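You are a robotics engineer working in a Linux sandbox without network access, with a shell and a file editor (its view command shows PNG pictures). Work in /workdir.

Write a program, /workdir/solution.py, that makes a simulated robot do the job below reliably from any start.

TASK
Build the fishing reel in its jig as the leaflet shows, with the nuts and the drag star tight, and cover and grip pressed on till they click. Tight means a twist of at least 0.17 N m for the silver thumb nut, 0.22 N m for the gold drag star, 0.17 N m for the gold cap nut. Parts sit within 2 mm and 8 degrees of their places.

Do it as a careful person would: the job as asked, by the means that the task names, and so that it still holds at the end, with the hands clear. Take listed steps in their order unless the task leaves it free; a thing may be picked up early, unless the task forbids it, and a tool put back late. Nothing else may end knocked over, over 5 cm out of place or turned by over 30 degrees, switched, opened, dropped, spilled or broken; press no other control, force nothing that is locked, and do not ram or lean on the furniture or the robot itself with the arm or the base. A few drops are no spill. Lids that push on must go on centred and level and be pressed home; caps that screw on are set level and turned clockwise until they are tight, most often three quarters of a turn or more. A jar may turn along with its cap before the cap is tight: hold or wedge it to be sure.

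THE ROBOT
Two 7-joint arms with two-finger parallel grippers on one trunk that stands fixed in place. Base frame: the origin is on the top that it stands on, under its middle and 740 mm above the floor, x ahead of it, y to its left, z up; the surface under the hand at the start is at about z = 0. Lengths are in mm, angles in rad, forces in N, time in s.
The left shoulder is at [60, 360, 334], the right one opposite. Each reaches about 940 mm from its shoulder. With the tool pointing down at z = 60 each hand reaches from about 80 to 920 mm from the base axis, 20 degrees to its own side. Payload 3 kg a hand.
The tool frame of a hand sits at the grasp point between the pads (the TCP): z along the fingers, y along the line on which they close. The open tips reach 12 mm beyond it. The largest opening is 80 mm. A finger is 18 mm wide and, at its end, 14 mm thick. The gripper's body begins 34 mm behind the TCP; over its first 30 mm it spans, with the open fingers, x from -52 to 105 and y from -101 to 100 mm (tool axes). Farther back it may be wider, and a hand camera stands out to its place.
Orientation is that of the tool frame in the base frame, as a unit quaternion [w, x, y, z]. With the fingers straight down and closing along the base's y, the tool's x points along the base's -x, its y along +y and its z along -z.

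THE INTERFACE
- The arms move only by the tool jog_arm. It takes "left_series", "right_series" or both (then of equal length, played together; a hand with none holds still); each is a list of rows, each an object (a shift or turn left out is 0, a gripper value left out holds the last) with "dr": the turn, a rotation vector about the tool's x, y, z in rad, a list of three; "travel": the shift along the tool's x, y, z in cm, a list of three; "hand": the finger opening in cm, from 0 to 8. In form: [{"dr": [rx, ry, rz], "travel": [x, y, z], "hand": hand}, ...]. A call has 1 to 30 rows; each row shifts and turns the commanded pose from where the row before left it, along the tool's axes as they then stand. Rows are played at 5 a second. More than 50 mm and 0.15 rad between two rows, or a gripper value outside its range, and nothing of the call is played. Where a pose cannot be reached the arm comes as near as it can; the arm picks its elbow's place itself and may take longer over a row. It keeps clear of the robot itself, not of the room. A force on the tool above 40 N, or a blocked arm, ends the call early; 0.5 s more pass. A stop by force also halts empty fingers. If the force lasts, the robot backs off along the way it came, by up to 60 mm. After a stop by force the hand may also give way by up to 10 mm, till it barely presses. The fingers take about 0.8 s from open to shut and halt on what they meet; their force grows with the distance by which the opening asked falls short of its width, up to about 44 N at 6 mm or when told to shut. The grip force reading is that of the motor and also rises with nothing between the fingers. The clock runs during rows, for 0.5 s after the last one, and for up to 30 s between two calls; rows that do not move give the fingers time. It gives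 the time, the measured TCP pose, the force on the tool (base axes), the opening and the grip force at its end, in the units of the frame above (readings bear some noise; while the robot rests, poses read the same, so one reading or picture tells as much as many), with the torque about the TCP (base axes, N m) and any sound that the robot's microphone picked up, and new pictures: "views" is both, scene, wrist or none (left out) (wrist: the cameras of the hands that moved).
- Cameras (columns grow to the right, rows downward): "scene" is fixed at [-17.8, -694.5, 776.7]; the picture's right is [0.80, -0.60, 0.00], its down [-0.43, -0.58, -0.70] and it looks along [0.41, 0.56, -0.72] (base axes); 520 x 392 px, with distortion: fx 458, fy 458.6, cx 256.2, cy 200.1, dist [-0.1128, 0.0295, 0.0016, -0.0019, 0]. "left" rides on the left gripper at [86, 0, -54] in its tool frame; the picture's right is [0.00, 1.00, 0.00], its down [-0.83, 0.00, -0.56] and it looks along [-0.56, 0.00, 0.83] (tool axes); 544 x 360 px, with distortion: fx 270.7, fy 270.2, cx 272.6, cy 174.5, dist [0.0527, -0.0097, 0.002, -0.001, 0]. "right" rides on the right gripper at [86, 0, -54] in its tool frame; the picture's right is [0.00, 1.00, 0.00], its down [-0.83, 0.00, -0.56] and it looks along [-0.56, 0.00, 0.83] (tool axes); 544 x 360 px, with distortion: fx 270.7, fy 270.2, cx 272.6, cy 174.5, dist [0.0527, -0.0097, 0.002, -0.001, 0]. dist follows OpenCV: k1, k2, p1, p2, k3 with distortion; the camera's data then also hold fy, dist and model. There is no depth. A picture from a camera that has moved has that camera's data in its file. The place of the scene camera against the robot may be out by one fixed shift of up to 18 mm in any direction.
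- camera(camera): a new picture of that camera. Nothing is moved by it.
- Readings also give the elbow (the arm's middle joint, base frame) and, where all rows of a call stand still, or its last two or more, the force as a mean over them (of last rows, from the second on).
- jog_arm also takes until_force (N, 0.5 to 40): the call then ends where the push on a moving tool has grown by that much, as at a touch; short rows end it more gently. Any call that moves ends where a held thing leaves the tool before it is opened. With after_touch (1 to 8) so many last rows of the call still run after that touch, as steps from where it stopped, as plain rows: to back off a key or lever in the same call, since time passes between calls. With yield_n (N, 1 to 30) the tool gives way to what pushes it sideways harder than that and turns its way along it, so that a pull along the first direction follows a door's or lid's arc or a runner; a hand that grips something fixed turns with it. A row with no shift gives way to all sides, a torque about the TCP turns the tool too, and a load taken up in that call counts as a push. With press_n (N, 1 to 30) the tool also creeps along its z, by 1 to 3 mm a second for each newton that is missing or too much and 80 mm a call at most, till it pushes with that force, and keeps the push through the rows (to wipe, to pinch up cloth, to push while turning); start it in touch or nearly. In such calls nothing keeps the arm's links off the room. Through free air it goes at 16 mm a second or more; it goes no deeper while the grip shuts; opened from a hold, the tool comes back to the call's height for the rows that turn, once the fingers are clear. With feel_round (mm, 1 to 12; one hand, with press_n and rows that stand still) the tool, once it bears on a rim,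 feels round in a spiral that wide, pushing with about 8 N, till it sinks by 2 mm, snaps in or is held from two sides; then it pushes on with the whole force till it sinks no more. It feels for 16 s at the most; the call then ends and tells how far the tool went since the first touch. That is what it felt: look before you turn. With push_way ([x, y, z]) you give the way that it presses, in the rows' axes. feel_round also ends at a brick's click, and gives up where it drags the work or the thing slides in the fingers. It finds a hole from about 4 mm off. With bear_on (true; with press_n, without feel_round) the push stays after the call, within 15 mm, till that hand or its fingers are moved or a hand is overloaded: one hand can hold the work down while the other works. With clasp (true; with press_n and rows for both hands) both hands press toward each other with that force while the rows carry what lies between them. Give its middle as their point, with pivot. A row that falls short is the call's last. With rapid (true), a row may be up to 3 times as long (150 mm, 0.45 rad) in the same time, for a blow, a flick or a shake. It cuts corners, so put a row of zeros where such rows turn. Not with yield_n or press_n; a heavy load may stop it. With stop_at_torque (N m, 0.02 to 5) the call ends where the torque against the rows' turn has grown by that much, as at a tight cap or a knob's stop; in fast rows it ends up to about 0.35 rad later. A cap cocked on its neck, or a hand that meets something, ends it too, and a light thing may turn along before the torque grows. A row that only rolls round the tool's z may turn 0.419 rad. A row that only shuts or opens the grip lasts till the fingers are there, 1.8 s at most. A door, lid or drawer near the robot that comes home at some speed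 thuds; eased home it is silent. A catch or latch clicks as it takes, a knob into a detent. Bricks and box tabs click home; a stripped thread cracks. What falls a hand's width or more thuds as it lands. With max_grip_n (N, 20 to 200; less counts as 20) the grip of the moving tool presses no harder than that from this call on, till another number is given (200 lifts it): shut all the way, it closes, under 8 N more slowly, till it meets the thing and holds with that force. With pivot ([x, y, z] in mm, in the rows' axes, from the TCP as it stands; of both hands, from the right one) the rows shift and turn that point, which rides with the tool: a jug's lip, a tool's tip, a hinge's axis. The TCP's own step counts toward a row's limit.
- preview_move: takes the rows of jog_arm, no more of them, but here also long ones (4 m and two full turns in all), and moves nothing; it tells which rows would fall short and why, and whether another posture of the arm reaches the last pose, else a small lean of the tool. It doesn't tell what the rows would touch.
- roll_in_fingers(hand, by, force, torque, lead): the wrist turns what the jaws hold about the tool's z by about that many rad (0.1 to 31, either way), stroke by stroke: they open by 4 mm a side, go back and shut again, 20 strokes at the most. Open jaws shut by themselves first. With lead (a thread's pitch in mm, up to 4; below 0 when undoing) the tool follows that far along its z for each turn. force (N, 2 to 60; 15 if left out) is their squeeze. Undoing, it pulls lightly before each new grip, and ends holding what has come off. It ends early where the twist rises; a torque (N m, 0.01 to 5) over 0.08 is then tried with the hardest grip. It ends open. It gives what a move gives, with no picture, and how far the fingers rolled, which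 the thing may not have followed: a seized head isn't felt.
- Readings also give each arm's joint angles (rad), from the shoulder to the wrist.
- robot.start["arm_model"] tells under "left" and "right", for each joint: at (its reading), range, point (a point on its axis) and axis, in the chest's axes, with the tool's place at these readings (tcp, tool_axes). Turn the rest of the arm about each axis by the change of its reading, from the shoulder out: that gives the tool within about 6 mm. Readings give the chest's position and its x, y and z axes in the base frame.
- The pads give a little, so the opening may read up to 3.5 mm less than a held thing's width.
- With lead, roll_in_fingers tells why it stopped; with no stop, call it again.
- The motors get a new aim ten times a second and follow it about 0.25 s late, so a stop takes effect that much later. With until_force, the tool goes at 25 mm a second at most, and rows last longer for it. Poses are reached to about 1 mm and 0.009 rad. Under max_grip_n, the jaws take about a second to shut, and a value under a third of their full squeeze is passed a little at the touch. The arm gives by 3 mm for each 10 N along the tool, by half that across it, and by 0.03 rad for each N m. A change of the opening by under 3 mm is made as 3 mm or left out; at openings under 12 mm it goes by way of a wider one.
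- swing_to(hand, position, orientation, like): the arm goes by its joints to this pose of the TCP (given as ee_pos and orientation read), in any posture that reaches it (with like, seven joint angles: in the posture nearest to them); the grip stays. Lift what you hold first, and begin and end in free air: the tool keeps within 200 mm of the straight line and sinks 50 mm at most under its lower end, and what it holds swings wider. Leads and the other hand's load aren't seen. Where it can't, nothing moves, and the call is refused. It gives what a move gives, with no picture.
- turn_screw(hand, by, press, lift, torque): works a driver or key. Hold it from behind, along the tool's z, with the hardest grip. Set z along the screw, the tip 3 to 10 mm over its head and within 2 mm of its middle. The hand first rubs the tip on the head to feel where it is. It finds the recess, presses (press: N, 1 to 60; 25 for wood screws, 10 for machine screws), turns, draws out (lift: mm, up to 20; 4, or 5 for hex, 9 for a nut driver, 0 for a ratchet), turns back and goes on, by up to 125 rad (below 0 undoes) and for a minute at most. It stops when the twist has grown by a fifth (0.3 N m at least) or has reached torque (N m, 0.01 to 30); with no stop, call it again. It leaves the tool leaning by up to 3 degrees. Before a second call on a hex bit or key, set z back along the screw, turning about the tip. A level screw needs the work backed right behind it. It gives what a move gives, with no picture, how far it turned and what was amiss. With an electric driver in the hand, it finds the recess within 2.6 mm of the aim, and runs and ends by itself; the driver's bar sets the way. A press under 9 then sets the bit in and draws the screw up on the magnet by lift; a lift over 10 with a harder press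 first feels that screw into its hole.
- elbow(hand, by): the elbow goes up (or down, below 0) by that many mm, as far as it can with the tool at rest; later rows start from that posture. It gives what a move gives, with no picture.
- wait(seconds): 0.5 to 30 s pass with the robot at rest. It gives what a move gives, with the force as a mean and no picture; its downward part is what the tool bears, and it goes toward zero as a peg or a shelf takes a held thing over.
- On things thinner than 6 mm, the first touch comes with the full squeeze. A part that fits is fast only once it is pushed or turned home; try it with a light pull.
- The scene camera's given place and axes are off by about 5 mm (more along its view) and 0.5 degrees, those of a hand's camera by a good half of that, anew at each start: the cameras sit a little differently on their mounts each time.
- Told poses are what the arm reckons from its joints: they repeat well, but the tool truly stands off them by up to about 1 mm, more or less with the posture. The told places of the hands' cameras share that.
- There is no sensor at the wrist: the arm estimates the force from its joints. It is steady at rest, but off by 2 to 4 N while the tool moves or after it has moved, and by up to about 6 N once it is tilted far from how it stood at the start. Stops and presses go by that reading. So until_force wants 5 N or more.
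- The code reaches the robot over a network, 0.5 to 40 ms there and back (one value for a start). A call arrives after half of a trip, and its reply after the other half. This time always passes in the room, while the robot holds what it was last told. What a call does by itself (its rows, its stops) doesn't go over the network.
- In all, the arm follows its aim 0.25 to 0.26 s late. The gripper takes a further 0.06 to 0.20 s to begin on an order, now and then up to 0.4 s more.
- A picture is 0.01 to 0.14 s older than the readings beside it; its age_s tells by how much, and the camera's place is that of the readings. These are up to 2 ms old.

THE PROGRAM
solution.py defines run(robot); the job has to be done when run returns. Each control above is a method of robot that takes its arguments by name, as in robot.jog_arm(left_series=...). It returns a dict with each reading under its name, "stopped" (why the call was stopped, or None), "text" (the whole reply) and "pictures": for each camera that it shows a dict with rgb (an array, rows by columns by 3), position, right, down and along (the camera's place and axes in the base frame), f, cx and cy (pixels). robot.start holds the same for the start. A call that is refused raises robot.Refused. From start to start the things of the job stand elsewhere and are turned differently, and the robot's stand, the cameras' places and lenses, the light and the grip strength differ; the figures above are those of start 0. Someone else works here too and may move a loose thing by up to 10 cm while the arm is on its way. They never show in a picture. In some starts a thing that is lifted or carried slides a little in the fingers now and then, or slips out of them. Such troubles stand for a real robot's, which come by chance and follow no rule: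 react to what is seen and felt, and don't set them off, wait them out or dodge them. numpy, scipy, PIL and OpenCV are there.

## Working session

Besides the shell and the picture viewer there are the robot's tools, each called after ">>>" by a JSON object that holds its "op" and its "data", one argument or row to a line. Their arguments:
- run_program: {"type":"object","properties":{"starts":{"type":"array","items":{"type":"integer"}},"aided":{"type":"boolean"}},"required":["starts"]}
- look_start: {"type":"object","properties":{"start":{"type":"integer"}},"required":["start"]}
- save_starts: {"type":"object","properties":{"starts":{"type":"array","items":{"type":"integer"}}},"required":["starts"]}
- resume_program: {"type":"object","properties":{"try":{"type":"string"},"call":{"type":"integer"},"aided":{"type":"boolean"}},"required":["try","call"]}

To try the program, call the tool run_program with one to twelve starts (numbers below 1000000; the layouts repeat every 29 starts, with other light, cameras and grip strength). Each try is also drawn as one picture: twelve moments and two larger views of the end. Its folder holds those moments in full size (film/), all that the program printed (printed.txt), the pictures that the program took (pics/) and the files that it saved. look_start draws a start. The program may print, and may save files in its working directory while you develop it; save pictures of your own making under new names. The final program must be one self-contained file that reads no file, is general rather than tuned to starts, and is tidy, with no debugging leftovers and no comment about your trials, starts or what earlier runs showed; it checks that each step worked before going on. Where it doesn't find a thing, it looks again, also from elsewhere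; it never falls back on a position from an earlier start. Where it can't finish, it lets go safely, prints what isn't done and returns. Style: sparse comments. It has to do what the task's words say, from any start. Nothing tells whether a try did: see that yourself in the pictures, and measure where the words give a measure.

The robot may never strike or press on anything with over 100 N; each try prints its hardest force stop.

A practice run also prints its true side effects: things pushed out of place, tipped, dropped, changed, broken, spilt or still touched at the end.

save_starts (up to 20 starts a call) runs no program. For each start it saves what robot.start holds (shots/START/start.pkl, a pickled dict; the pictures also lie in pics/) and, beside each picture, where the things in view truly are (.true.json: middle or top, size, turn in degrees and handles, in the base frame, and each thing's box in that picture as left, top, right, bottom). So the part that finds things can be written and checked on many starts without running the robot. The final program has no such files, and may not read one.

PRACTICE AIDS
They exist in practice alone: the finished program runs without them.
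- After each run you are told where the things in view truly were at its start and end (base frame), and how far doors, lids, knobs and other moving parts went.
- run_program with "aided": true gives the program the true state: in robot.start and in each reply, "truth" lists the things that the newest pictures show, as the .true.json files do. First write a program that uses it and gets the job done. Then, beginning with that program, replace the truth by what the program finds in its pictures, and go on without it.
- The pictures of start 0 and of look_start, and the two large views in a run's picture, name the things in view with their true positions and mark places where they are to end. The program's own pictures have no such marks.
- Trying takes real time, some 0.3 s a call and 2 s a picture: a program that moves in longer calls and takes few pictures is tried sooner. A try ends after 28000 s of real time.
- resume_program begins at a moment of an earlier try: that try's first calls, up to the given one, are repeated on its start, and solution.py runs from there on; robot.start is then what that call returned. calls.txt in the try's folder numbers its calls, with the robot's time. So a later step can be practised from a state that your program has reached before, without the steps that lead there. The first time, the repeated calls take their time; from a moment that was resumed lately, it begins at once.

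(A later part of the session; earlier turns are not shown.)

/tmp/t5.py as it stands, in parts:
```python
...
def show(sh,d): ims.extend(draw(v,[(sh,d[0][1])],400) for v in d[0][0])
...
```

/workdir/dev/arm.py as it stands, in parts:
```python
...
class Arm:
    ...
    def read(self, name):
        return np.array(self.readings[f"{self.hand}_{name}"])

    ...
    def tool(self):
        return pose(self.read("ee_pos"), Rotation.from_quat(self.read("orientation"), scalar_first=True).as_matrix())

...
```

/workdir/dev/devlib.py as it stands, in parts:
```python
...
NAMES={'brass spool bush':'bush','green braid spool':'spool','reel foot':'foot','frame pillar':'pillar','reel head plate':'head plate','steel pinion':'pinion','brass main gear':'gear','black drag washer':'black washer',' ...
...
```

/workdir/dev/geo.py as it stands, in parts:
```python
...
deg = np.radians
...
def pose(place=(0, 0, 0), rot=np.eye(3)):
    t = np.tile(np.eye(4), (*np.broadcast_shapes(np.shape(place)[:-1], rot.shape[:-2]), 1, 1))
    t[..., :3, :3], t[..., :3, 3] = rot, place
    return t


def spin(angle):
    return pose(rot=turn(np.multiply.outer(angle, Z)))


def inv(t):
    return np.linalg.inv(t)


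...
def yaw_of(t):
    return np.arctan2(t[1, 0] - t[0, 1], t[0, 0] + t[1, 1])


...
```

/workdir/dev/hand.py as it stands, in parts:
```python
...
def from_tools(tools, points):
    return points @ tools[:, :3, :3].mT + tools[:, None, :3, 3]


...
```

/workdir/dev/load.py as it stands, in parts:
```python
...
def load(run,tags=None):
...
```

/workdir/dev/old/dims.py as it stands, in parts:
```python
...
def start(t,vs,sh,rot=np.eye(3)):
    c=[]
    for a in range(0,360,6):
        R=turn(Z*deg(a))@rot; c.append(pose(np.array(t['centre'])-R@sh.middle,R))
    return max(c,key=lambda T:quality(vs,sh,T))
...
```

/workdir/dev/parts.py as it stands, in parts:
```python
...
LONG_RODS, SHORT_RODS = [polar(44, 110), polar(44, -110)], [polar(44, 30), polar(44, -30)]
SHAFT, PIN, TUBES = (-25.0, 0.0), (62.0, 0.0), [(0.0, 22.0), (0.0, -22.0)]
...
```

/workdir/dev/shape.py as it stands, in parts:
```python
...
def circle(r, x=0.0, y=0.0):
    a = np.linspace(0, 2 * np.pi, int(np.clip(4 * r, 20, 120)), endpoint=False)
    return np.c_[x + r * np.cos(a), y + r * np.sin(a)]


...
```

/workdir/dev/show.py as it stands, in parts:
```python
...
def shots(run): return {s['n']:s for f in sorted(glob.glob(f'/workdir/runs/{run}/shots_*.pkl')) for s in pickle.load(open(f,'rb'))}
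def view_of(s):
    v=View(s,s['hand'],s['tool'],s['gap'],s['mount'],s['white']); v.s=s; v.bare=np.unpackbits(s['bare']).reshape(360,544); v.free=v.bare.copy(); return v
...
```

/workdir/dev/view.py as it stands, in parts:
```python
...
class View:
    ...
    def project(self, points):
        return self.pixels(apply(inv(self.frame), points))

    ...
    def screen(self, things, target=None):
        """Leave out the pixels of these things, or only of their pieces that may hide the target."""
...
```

```bash
cd /workdir; python3 - <<'E'
import pickle,numpy as np
st=pickle.load(open('shots/2/start.pkl','rb'))
print(st.keys()); print(np.array(st['arm_model']['left']['range']).round(2).tolist())
E
grep -h "stroke" runs/022_start2/log.txt | cut -c1-170 | tail -14; grep -h "    end" runs/022_start2/log.txt | cut -c1-170 | tail -14; sed -n 1,12p runs/026_start2/trace.txt | cut -c1-260
```

```text
dict_keys(['stopped', 'text', 'time_s', 'left_ee_pos', 'left_orientation', 'left_contact_force', 'left_torque', 'left_finger_gap', 'left_finger_force', 'left_joint angles', 'left_elbow', 'right_ee_pos', 'right_orientation', 'right_contact_force', 'right_torque', 'right_finger_gap', 'right_finger_force', 'right_joint angles', 'right_elbow', 'chest position', 'chest axes', 'pictures', 'arm_model'])
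[[-2.86, 2.86], [-1.73, 1.73], [-2.86, 2.86], [0.1, 3.04], [-2.86, 2.86], [-0.58, 3.12], [-3.65, 2.08]]
   stroke 0.00 76.27 True 0.21 23.70 (3.50 0.60 0.40) 5.58 (((269.00 -40.00 115.00) -141.00 0))
   stroke 0.00 75.85 False 0.42 23.70 (-1.60 -2.80 0.20) 5.08 (((269.00 -40.00 114.00) 143.00 0))
   stroke 0.00 76.11 False 0.63 24.10 (-2.90 -1.90 3.30) 4.18 (((270.00 -41.00 114.00) 66.00 0))
   stroke 0.00 75.95 False 0.84 24.10 (-1.20 -0.80 0.60) 3.08 (((270.00 -41.00 114.00) -9.00 0))
   stroke 0.00 75.69 False 1.06 23.70 (-1.40 -4.00 3.40) 2.78 (((270.00 -40.00 114.00) -84.00 0))
   stroke 0.00 75.69 False 1.27 24.10 (-3.40 -4.30 1.00) 2.18 (((270.00 -40.00 114.00) -161.00 0))
   stroke 0.00 75.44 False 1.47 24.10 (-3.10 -3.80 4.30) 1.58 (((270.00 -41.00 114.00) 125.00 0))
   stroke 0.00 75.69 False 1.69 23.70 (-4.50 -4.00 3.20) 0.88 (((271.00 -41.00 114.00) 49.00 0))
1577 2202.5 left wait {'seconds': '0.50'} -> (259.50 7.80 204.70) q (1.05 -0.22 -0.00 2.69 0.01 0.67 -0.52) F (1.40 -0.70 -0.30) gap 24.1  
1578 2204.2 left swing_to {'position': '(411.37 20.88 161.36)', 'like': '(0.78 0.08 -0.01 2.50 0.06 0.46 -0.34)'} -> (411.90 21.10 161.60) q (0.88 0.08 -0.11 2.50 0.09 0.46 -0.36) F (4.80 -0.60 1.30) gap 24.1  
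1579 2205.1 left swing_to {'position': '(411.37 20.88 111.36)', 'like': '(0.77 0.21 -0.00 2.50 0.08 0.33 -0.36)'} -> (411.30 20.80 111.10) q (0.76 0.22 0.01 2.50 0.09 0.33 -0.36) F (1.50 1.60 1.80) gap 24.1  
1581 2207.0 left swing_to {'position': '(413.27 6.16 114.00)', 'like': '(0.76 0.23 0.01 2.48 -0.39 0.32 -0.96)'} -> (413.20 5.80 113.50) q (0.76 0.23 0.02 2.47 -0.40 0.32 -0.95) F (3.20 0.80 -0.70) gap 24.1  
1582 2208.5 left swing_to {'position': '(411.62 -5.00 114.73)', 'like': '(0.76 0.24 0.01 2.45 -0.87 0.31 -1.55)'} -> (411.50 -5.00 114.50) q (0.75 0.24 0.02 2.45 -0.89 0.32 -1.54) F (2.90 1.20 0.90) gap 24.1  
1584 2239.7 left jog_arm {'left_series': 1, 'max_grip_n': '20'} -> (411.60 -4.90 114.50) q (0.75 0.24 0.02 2.45 -0.88 0.32 -1.54) F (3.00 1.20 0.90) gap 57.0  
1585 2242.5 left swing_to {'position': '(421.22 76.07 102.45)', 'like': '(0.55 0.20 0.11 2.54 -0.05 0.41 -3.03)'} -> (421.70 75.90 102.60) q (0.49 0.20 0.16 2.53 -0.08 0.42 -3.01) F (3.30 0.00 1.50) gap 57.0  
1587 2243.6 left swing_to {'position': '(421.22 1.07 62.45)', 'like': '(0.68 0.40 0.09 2.35 -0.09 0.39 -2.89)'} -> (421.50 0.90 62.10) q (0.65 0.40 0.12 2.35 -0.12 0.40 -2.86) F (2.90 0.10 0.80) gap 57.0  
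1589 2245.7 left jog_arm {'left_series': 2, 'until_force': '12'} -> (420.90 1.00 29.20) q (0.66 0.49 0.10 2.33 -0.15 0.33 -2.84) F (4.20 -0.60 0.40) gap 57.0  
1590 2247.0 left jog_arm {'left_series': 4, 'until_force': '8'} -> (421.10 0.60 17.70) q (0.66 0.53 0.10 2.32 -0.16 0.31 -2.83) F (3.50 -0.60 1.50) gap 57.0  
1591 2248.5 left jog_arm {'left_series': 1, 'max_grip_n': '20'} -> (421.10 0.60 17.70) q (0.66 0.53 0.10 2.32 -0.16 0.31 -2.83) F (3.40 -0.60 1.70) gap 43.3  
1593 2250.0 left jog_arm {'left_series': 4} -> (420.80 1.00 62.40) q (0.62 0.40 0.14 2.35 -0.14 0.40 -2.85) F (2.00 -0.20 -0.50) gap 43.3  
```

```bash
cd /workdir/runs; sed -n 20,57p 026_start2/log.txt | cut -c1-200 | grep -v "back\|  end" | head -24; echo ...; sed -n 130,160p 026_start2/log.txt | cut -c1-200 | grep -v back; echo; grep "    end" 026_start2/log.txt | sed 's/.*) (\(.*\)) *$/\1/' | awk '{printf "%s ", $3}'; echo; grep -c . 026_start2/trace.txt; sed -n 100,108p 026_start2/trace.txt | cut -c1-250
```

```text
   lower 1.24 (3.10 1.20 4.30)  
  inserted (-0.17 -0.52 1.24) drop 0.00 (((267.00 1.00 115.00) -93.00 0))
== call 1626 in 14 t 2302.70 real 182.34
   press (-0.20 0.07 1.14) (2.20 0.70 3.70)  None
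   press (-0.10 -0.03 1.04) (1.40 1.40 6.60)  None
   press (-0.00 -0.13 0.94) (0.60 2.20 9.90)  None
   press (0.40 -0.43 0.74) (0.50 2.80 12.10)  None
   press (0.20 -0.53 0.74) (1.30 3.10 12.80)  None
   press (-0.40 -0.03 -0.06) (-0.80 4.30 16.00) {'heard': 'snap'} None
   press (-0.40 -0.23 -0.16) (-1.70 4.70 19.00)  None
   press (-0.40 -0.23 -0.26) (-2.70 5.60 22.30)  None
   press (-0.30 -0.23 -0.26) (-3.60 6.70 25.40)  None
   press (-0.30 -0.23 -0.36) (-4.50 6.50 28.10)  None
   press (-0.30 -0.23 -0.36) (-5.10 8.50 31.90)  None
  check (-0.16 -0.46 -0.16) (0.49 -0.04 0.24) (0.71 1.13) 0.47 best -1 (((-18.02 1.39 113.87) (43.00 58.00 25.00)))
== call 1649 step 15 t 2331.60 real 276.25
plan star (288.81 -417.91 16.66) 0.00 True 3.16 right drop 0.00 hold (7.00 0.00 14.50) lean 0.00 cpu 0.88
pick star shift (0.41 -0.80 0.45) tilt 0.00 q (0.74 1.00) (0.17 0.32 0.27 0.36)
  gap 51.10 52 19.40 (-0.12 -0.24 -0.14) (1.30 -0.60 0.70) None
  in hand (((-0.01 0.17 -0.18) -0.04) ((-0.74 0.19 0.30) -0.24)) (0.70 0.72) gap 51.10
  in hand (((0.26 -0.06 -0.28) 0.46) ((-1.02 0.06 0.79) -0.97)) (0.76 0.73) gap 51.10
   px 0.33
  host head plate (-0.01 -0.26 0.35) (-0.00 -0.03 0.10) (0.36 0.37)
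  in hand (((0.04 -0.13 0.15) 0.84) ((-0.20 -0.05 0.47) -0.41)) (0.76 0.71) gap 51.10
...
    end (-0.15 -0.53 -0.12) (0.87 -0.04 0.21 2.67 0.01 0.52 -0.65) (-0.10 0.01 -0.01) 
   stroke -62.46 72.00 True 5.23 50.30 (-0.70 -0.70 -0.70) 3.00 (((258.00 0.00 144.00) -121.00 0))
    end (0.05 -0.43 0.03) (0.84 -0.04 0.24 2.67 0.01 0.52 -0.65) (-0.08 -0.13 -0.28) 
   stroke -62.46 71.91 False 5.43 50.30 (-1.40 -3.80 0.00) 2.90 (((257.00 3.00 144.00) 167.00 0))
    end (-3.64 -2.23 0.28) (0.84 -0.05 0.25 2.68 0.02 0.52 -1.20) (0.06 -0.03 -0.07) 
   stroke -62.55 40.40 True 5.54 50.30 (-0.40 -1.80 0.20) 2.90 (((258.00 3.00 144.00) 127.00 0))
    end (-0.18 -0.65 0.22) (0.98 -0.04 0.09 2.66 0.01 0.52 0.04) (-0.24 0.02 -0.13) 
   stroke -22.15 72.05 False 5.74 50.30 (-2.20 -2.30 2.50) 2.70 (((261.00 3.00 143.00) 55.00 0))
    end (-0.08 -0.15 -0.03) (0.93 -0.04 0.13 2.66 0.02 0.52 0.03) (-0.32 -0.11 -0.11) 
   stroke -22.10 71.74 False 5.94 50.30 (-1.40 1.00 -0.30) 2.20 (((262.00 1.00 143.00) -17.00 0))
    end (-4.75 0.73 0.22) (0.93 -0.04 0.15 2.67 0.01 0.51 -0.70) (-0.09 -0.15 -0.12) 
   stroke -22.36 29.13 True 6.02 50.30 (-2.40 -0.60 -0.20) 2.20 (((261.00 0.00 143.00) -47.00 0))
    end (-5.42 -5.57 0.32) (0.96 -0.06 0.13 2.69 0.02 0.51 -1.89) (-0.19 0.03 -0.16) 
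   stroke -65.23 4.07 True 6.03 50.30 (-0.30 -1.80 0.70) 2.20 (((261.00 0.00 143.00) -51.00 0))
    end (-5.51 -4.65 0.14) (0.94 -0.06 0.14 2.69 0.02 0.51 -1.74) (-0.21 0.03 -0.51) 
   stroke -61.17 8.44 True 6.05 50.30 (0.00 -2.00 1.00) 2.00 (((261.00 0.00 143.00) -59.00 0))
    end (-6.54 -5.30 0.07) (0.94 -0.06 0.15 2.69 0.02 0.52 -1.68) (-0.20 0.05 -0.31) 
   stroke -52.72 3.26 True 6.06 50.30 (-0.10 -4.20 2.50) 1.90 (((261.00 -2.00 143.00) -65.00 0))
  check (-0.02 0.02 -2.61) (0.14 -0.55 0.09) (0.01 1.74) 0.14 best -3 (((-24.02 -2.61 142.87) (50.00 52.00 12.00)))
== call 1869 step 16 t 2662.80 real 1790.46
plan crank (432.98 -103.61 25.27) 0.00 True 1.88 right drop 0.00 hold (17.00 -0.00 15.50) lean 15.00 cpu 2.02
pick crank shift (0.16 -0.42 0.76) tilt 0.00 q (0.87 1.93) (0.38 0.45 0.39 0.57 0.60)

-0.29 -0.14 -0.09 -0.25 -0.05 -0.11 -0.12 -0.19 -0.11 -0.14 -0.08 -0.15 -0.09 -0.06 -0.20 -0.13 -0.26 -0.24 -0.27 -0.14 -0.27 -0.09 -0.13 -0.22 -0.13 -0.17 -0.09 -0.01 -0.28 -0.07 -0.13 -0.11 -0.12 -0.16 -0.51 -0.31 -0.03 0.11 0.14 0.09 0.28 0.08 0.17 0.14 0.00 0.22 0.17 0.21 0.13 0.14 0.12 0.22 0.11 0.17 0.12 0.19 0.29 0.16 0.13 0.18 0.08 0.18 0.04 -0.03 -0.01 0.19 -0.09 -0.08 -0.26 
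487
1700 2409.5 right jog_arm {'right_series': 1, 'max_grip_n': '200'} -> (252.40 2.40 160.10) q (0.97 -0.09 0.12 2.69 0.02 0.53 -2.07) F (0.50 -0.30 0.30) gap 50.3  
1701 2412.8 right jog_arm {'right_series': 10, 'stop_at_torque': '0.28', 'pivot': '(7.00 -0.00 0.00)'} -> (257.50 9.00 160.00) q (0.88 -0.07 0.20 2.67 0.02 0.53 -0.81) F (-0.90 -1.80 1.60) gap 50.3  
1703 2414.2 right jog_arm {'right_series': 1, 'max_grip_n': '20'} -> (257.50 8.90 158.90) q (0.88 -0.06 0.20 2.67 0.02 0.53 -0.82) F (0.10 -0.60 -1.20) gap 59.6  
1704 2416.6 right swing_to {'position': '(252.69 2.24 159.90)', 'like': '(1.05 -0.06 0.03 2.67 -0.00 0.54 -2.06)'} -> (252.60 1.80 159.70) q (0.94 -0.08 0.15 2.69 0.04 0.53 -2.08) F (0.00 0.60 -0.60) gap 59.6  
1705 2418.0 right jog_arm {'right_series': 1, 'max_grip_n': '200'} -> (252.60 2.10 159.70) q (0.94 -0.08 0.15 2.69 0.03 0.53 -2.08) F (-0.20 0.60 -0.40) gap 50.3  
1706 2420.6 right jog_arm {'right_series': 10, 'stop_at_torque': '0.28', 'pivot': '(7.00 -0.00 0.00)'} -> (257.20 8.60 159.50) q (0.85 -0.06 0.23 2.67 0.03 0.53 -0.82) F (-4.00 -3.40 0.10) gap 50.3  
1708 2421.9 right jog_arm {'right_series': 1, 'max_grip_n': '20'} -> (257.10 8.50 159.40) q (0.85 -0.07 0.23 2.67 0.03 0.53 -0.81) F (-1.70 -0.60 -0.90) gap 59.6  
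1709 2424.3 right swing_to {'position': '(252.69 2.26 159.65)', 'like': '(1.05 -0.06 0.03 2.67 -0.00 0.54 -2.05)'} -> (252.50 1.90 159.60) q (1.03 -0.08 0.05 2.69 0.01 0.53 -2.06) F (-1.10 -0.90 -2.50) gap 59.6  
1710 2425.7 right jog_arm {'right_series': 1, 'max_grip_n': '200'} -> (252.60 2.10 159.70) q (1.03 -0.08 0.05 2.69 0.01 0.53 -2.06) F (-1.00 -0.80 -2.30) gap 50.3  
```

```bash
cd /workdir/runs; sed -n 3,20p 026_start2/log.txt | cut -c1-200; sed -n 44,58p 026_start2/log.txt | cut -c1-200; grep -n '"star", "head\|Step("c\|Step("grip' 026_start2/*.py 2>/dev/null | head; ls 026_start2 | head -30
```

```text
plan cover (425.57 -4.92 12.45) 0.00 False 1.00 left drop 0.00 hold (0.00 0.00 17.50) lean 0.00 cpu 40.99
pick cover shift (0.05 -0.48 0.28) tilt 0.00 q (0.67 2.00) (0.25 0.31 0.34 0.31)
  gap 43.30 43 20.30 (-0.15 0.10 0.02) (3.40 -0.60 1.70) None
  in hand (((0.05 -0.02 -0.68) -0.26) ((-3.70 -0.02 6.68) -4.30)) (0.50 0.34) gap 43.30
  in hand (((-0.51 0.01 0.40) 0.39) ((-0.85 0.04 1.52) -3.42)) (0.84 0.58) gap 43.30
   px 0.68
plan cover (150.41 -104.64 12.47) 0.00 True 4.27 left drop 0.00 hold (0.00 0.00 31.00) lean 30.00 cpu 9.77
pick cover shift (0.04 0.29 0.07) tilt 0.00 q (0.78 1.00) (0.46 0.36 0.49)
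  gap 42.50 43 19.50 (-0.10 0.23 0.45) (3.20 0.80 1.10) None
  in hand (((0.29 0.18 -1.14) 0.16) ((-2.73 0.15 1.80) 0.85)) (0.73 0.63) gap 42.50
  in hand (((-0.30 -0.03 -0.03) 0.27) ((-0.96 -0.08 0.20) 0.48)) (0.76 0.74) gap 42.50
   px 0.38
  host head plate (-0.00 0.04 0.19) (-0.01 0.00 0.09) (0.39 0.27)
  in hand (((0.20 0.03 -0.27) 0.06) ((0.06 0.03 -0.20) 0.09)) (0.63 0.63) gap 42.50
   px 0.28
== call 1622 entry 14 t 2297.40 real 156.06
   lower 11.74 (1.70 -0.30 1.60) stopped in row 8 (left hand): the force on the tool changed  
   lower 1.24 (3.10 1.20 4.30)  
   px 0.69
== call 1680 entry 15 t 2375.80 real 324.15
   lower 9.76 (-2.20 0.40 0.80) stopped in row 8 (right hand): the force on the tool changed 
  inserted (-0.37 0.13 9.76) drop 0.00 (((261.00 1.00 151.00) -36.00 0))
== call 1682 in 15 t 2379.00 real 341.33
    back (0.01 0.20 -0.30) (0.23 -0.11 0.06) (1.09 -0.09 -0.01 2.69 0.00 0.53 -2.06) 2382.80
    end (-0.32 -0.16 -0.10) (1.00 -0.07 0.08 2.67 0.01 0.53 -0.81) (-0.09 -0.05 -0.29) 
   stroke -72.00 72.07 False 0.20 50.30 (-2.10 -1.70 1.30) 9.30 (((259.00 0.00 150.00) -109.00 0))
    back (-0.19 0.29 0.05) (-0.00 -0.23 0.02) (1.04 -0.09 0.04 2.69 0.00 0.53 -2.06) 2390.70
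    end (-0.33 0.24 0.15) (0.96 -0.06 0.13 2.66 0.01 0.54 -0.81) (-0.16 0.03 -0.14) 
   stroke -71.93 72.16 False 0.40 50.30 (-1.10 -0.60 2.50) 9.30 (((258.00 2.00 150.00) 179.00 0))
    back (0.11 0.17 -0.10) (0.11 -0.11 0.07) (1.00 -0.08 0.08 2.69 0.01 0.53 -2.06) 2399.60
    end (-0.25 -0.17 -0.10) (0.92 -0.06 0.17 2.67 0.01 0.54 -0.81) (-0.16 -0.03 -0.09) 
   stroke -71.77 71.84 False 0.60 50.30 (-1.10 -0.10 1.60) 8.80 (((259.00 4.00 150.00) 107.00 0))
    back (-0.29 -0.01 -0.05) (0.23 -0.11 0.02) (0.97 -0.09 0.12 2.69 0.02 0.53 -2.08) 2408.10
349:    Step("cover", "head plate", SHAFT, 101.7, 116, 15, finish="click"),
350:    Step("star", "head plate", SHAFT, 136.5, 150, finish="screw"),
351:    Step("crank", "head plate", SHAFT, 150, 157.5, 15),
352:    Step("cap", "head plate", SHAFT, 158, 166.6, finish="screw"),
353:    Step("grip", "crank", PIN, 158, 179.5, finish="click"),
calls.txt
film
film.png
log.txt
pics
printed.txt
shots_14_228.pkl
shots_15_243.pkl
shots_16_289.pkl
shots_17_300.pkl
shots_18_350.pkl
solution.py
state_1577.pkl
state_1622.pkl
state_1626.pkl
state_1649.pkl
state_1680.pkl
state_1682.pkl
state_1869.pkl
state_1895.pkl
state_1898.pkl
state_1905.pkl
state_1964.pkl
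state_1966.pkl
state_2138.pkl
state_2165.pkl
state_2167.pkl
state_2193.pkl
trace.txt
```

```bash
cd /workdir; cat > /tmp/t46.py <<'E'
exec(open('/workdir/dev/show.py').read())
def hole_worth(places,views):
    rings=np.array([[np.c_[circle(r,*at),np.full(20,10)] for r in (1.3,4.4)] for at in LONG_RODS+SHORT_RODS]); worth=0
    for view in views:
        cells=view.cells(view.project(from_tools(places,rings.reshape(-1,3))))
        tones=view.tone[cells].reshape(len(places),4,2,20,3)
        step=np.linalg.norm(np.median(tones[:,:,0]-tones[:,:,1],2),axis=2)*view.free[cells].reshape(len(places),4,-1).all(2)
        worth+=(step/(step+0.5)).sum(1)
    return worth
for run in ['013_start0','014_start0','014_start2','014_start4','016_start2']:
    S=shots(run)
    for n,s in S.items():
        if s.get('load') and s['load'][0]=='head plate':
            v=view_of(s); v.screen([]); p=v.tool@s['load'][1]; A=deg(np.arange(-15,15.1,.5)); sh=pose([*SHAFT,0])
            w=hole_worth(p@sh@spin(A)@inv(sh),[v]); T=[t for t in s['truth'] or [] if NAMES.get(t['name'])=='head plate']
            print(run,n,round(np.degrees(yaw_of(p)),1),'scan',np.degrees(A[w.argmax()]).round(1),w.max().round(2),np.median(w).round(2),[(t['yaw']+90,t['tilt']) for t in T],[t for t,_ in s['notes']])
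E
python3 /tmp/t46.py; grep -h refused runs/*/trace.txt | sed 's/.*was refused://' | cut -c1-160 | sort | uniq -c | sort -rn | head -5; python3 /tmp/t45.py
```

```text
014_start2 98 8.4 scan -6.5 2.96 0.26 [(2.0, 0)] ['held']
014_start2 99 -0.0 scan -6.5 2.6 0.19 [(-6.0, 0)] ['host']
014_start2 100 -0.1 scan -6.5 2.49 0.2 [(-6.0, 0)] ['held', 'host']
014_start2 101 -0.1 scan -6.5 2.43 0.16 [(-6.0, 3)] ['held']
014_start2 102 -0.1 scan -7.5 1.85 0.17 [(-6.0, 4)] ['held']
     13  it found no way there; nothing moved
      1  row 1 steps farther than a row can; nothing moved
014 bush     -0.2 m0 0.47 hi  2.7 0.40 | +0.4 m0 0.41 hi  4.4 0.48 0.1
014 bush     +0.1 m0 0.81 hi  2.8 0.62 | +0.2 m0 0.44 hi  5.6 0.84 0.1
014 spool    +0.2 m0 0.62 hi  3.0 0.44 | +0.3 m0 0.44 hi  5.1 0.63 | +0.1 m0 -0.20 hi 19.5 -0.16 0.8
014 bush     +0.2 m0 0.91 hi  2.8 0.62 | +0.1 m0 0.44 hi  5.5 0.92 0.1
014 spool    +0.2 m0 0.62 hi  2.8 0.47 | +0.3 m0 0.40 hi  5.0 0.63 | -0.1 m0 -0.20 hi 19.5 -0.16 0.7
014 foot     -0.0 m0 0.59 hi  2.7 0.42 | -0.1 m0 0.40 hi  5.6 0.62 | +0.1 m0 0.00 hi 76.3 0.08 0.5
014 pillar   +0.3 m0 0.63 hi 87.1 0.55 | +0.1 m0 0.50 hi 85.5 0.51 | +0.1 m0 0.08 hi 87.1 0.07 0.3
014 pillar   +0.5 m0 0.73 hi  2.6 0.58 | +0.1 m0 0.55 hi  6.0 0.75 | -0.0 m0 0.02 hi 85.5 0.21 0.3
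014 head pla -0.7 m0 0.71 hi  4.4 0.54 | +0.3 m0 0.56 hi  4.9 0.72 | -0.0 m0 0.01 hi 21.1 -0.03 0.7
024 nut      -0.0 m0 0.82 hi  2.9 0.33 | +0.5 m0 0.40 hi  4.7 0.80 0.1
024 pinion   +0.1 m0 0.56 hi  2.9 0.34 | +0.2 m0 0.32 hi  4.8 0.54 | -0.0 m0 0.10 hi  7.5 0.04 0.2
024 gear     +0.3 m0 0.65 hi  2.5 0.51 | +0.2 m0 0.34 hi  6.0 0.64 | +0.1 m0 -0.24 hi 51.1 -0.23 0.2
024 black wa +0.1 m0 0.81 hi  2.4 0.68 | -0.1 m0 0.29 hi  5.6 0.85 | +0.0 m0 -0.12 hi 24.0 0.16 0.2
024 steel wa +0.5 m0 0.86 hi  2.5 0.72 | +0.4 m0 0.42 hi  6.1 0.98 | -0.4 m0 0.26 hi 32.9 0.12 0.2
024 black wa +0.2 m0 0.85 hi  2.4 0.67 | +0.2 m0 0.69 hi  5.8 0.93 | -0.6 m0 0.50 hi 20.9 0.20 0.2
024 sleeve   +0.4 m0 0.66 hi  2.6 0.64 | -0.0 m0 0.33 hi  6.3 0.67 | -0.2 m0 0.21 hi 34.4 0.15 0.3
026 cover    -0.1 m0 0.84 hi  2.3 0.50 | +0.2 m0 0.47 hi  4.8 0.85 | +0.2 m0 0.21 hi  9.1 0.25 0.3
026 star     +0.1 m0 0.66 hi  2.8 0.50 | +0.2 m0 0.34 hi  4.8 0.66 | +0.0 m0 -0.14 hi  3.0 -0.15 0.3
026 crank    +0.5 m0 0.37 hi  4.6 0.36 | +0.1 m0 0.33 hi  9.1 0.36 | -0.1 m0 -0.11 hi  2.9 -0.13 0.3
026 cap      +0.0 m0 0.79 hi  4.1 0.35 | -0.3 m0 0.39 hi  4.7 0.80 | -0.3 m0 -0.17 hi 12.1 -0.15 0.2
026 grip     -0.0 m0 0.72 hi  4.1 0.38 | -0.1 m0 0.41 hi  5.5 0.74 | -0.0 m0 -0.15 hi  3.0 -0.14 0.3
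```

```bash
cd /workdir; python3 dev/show.py 014_start2 99 100 101 103 104 98
```

```text
(no output)
```

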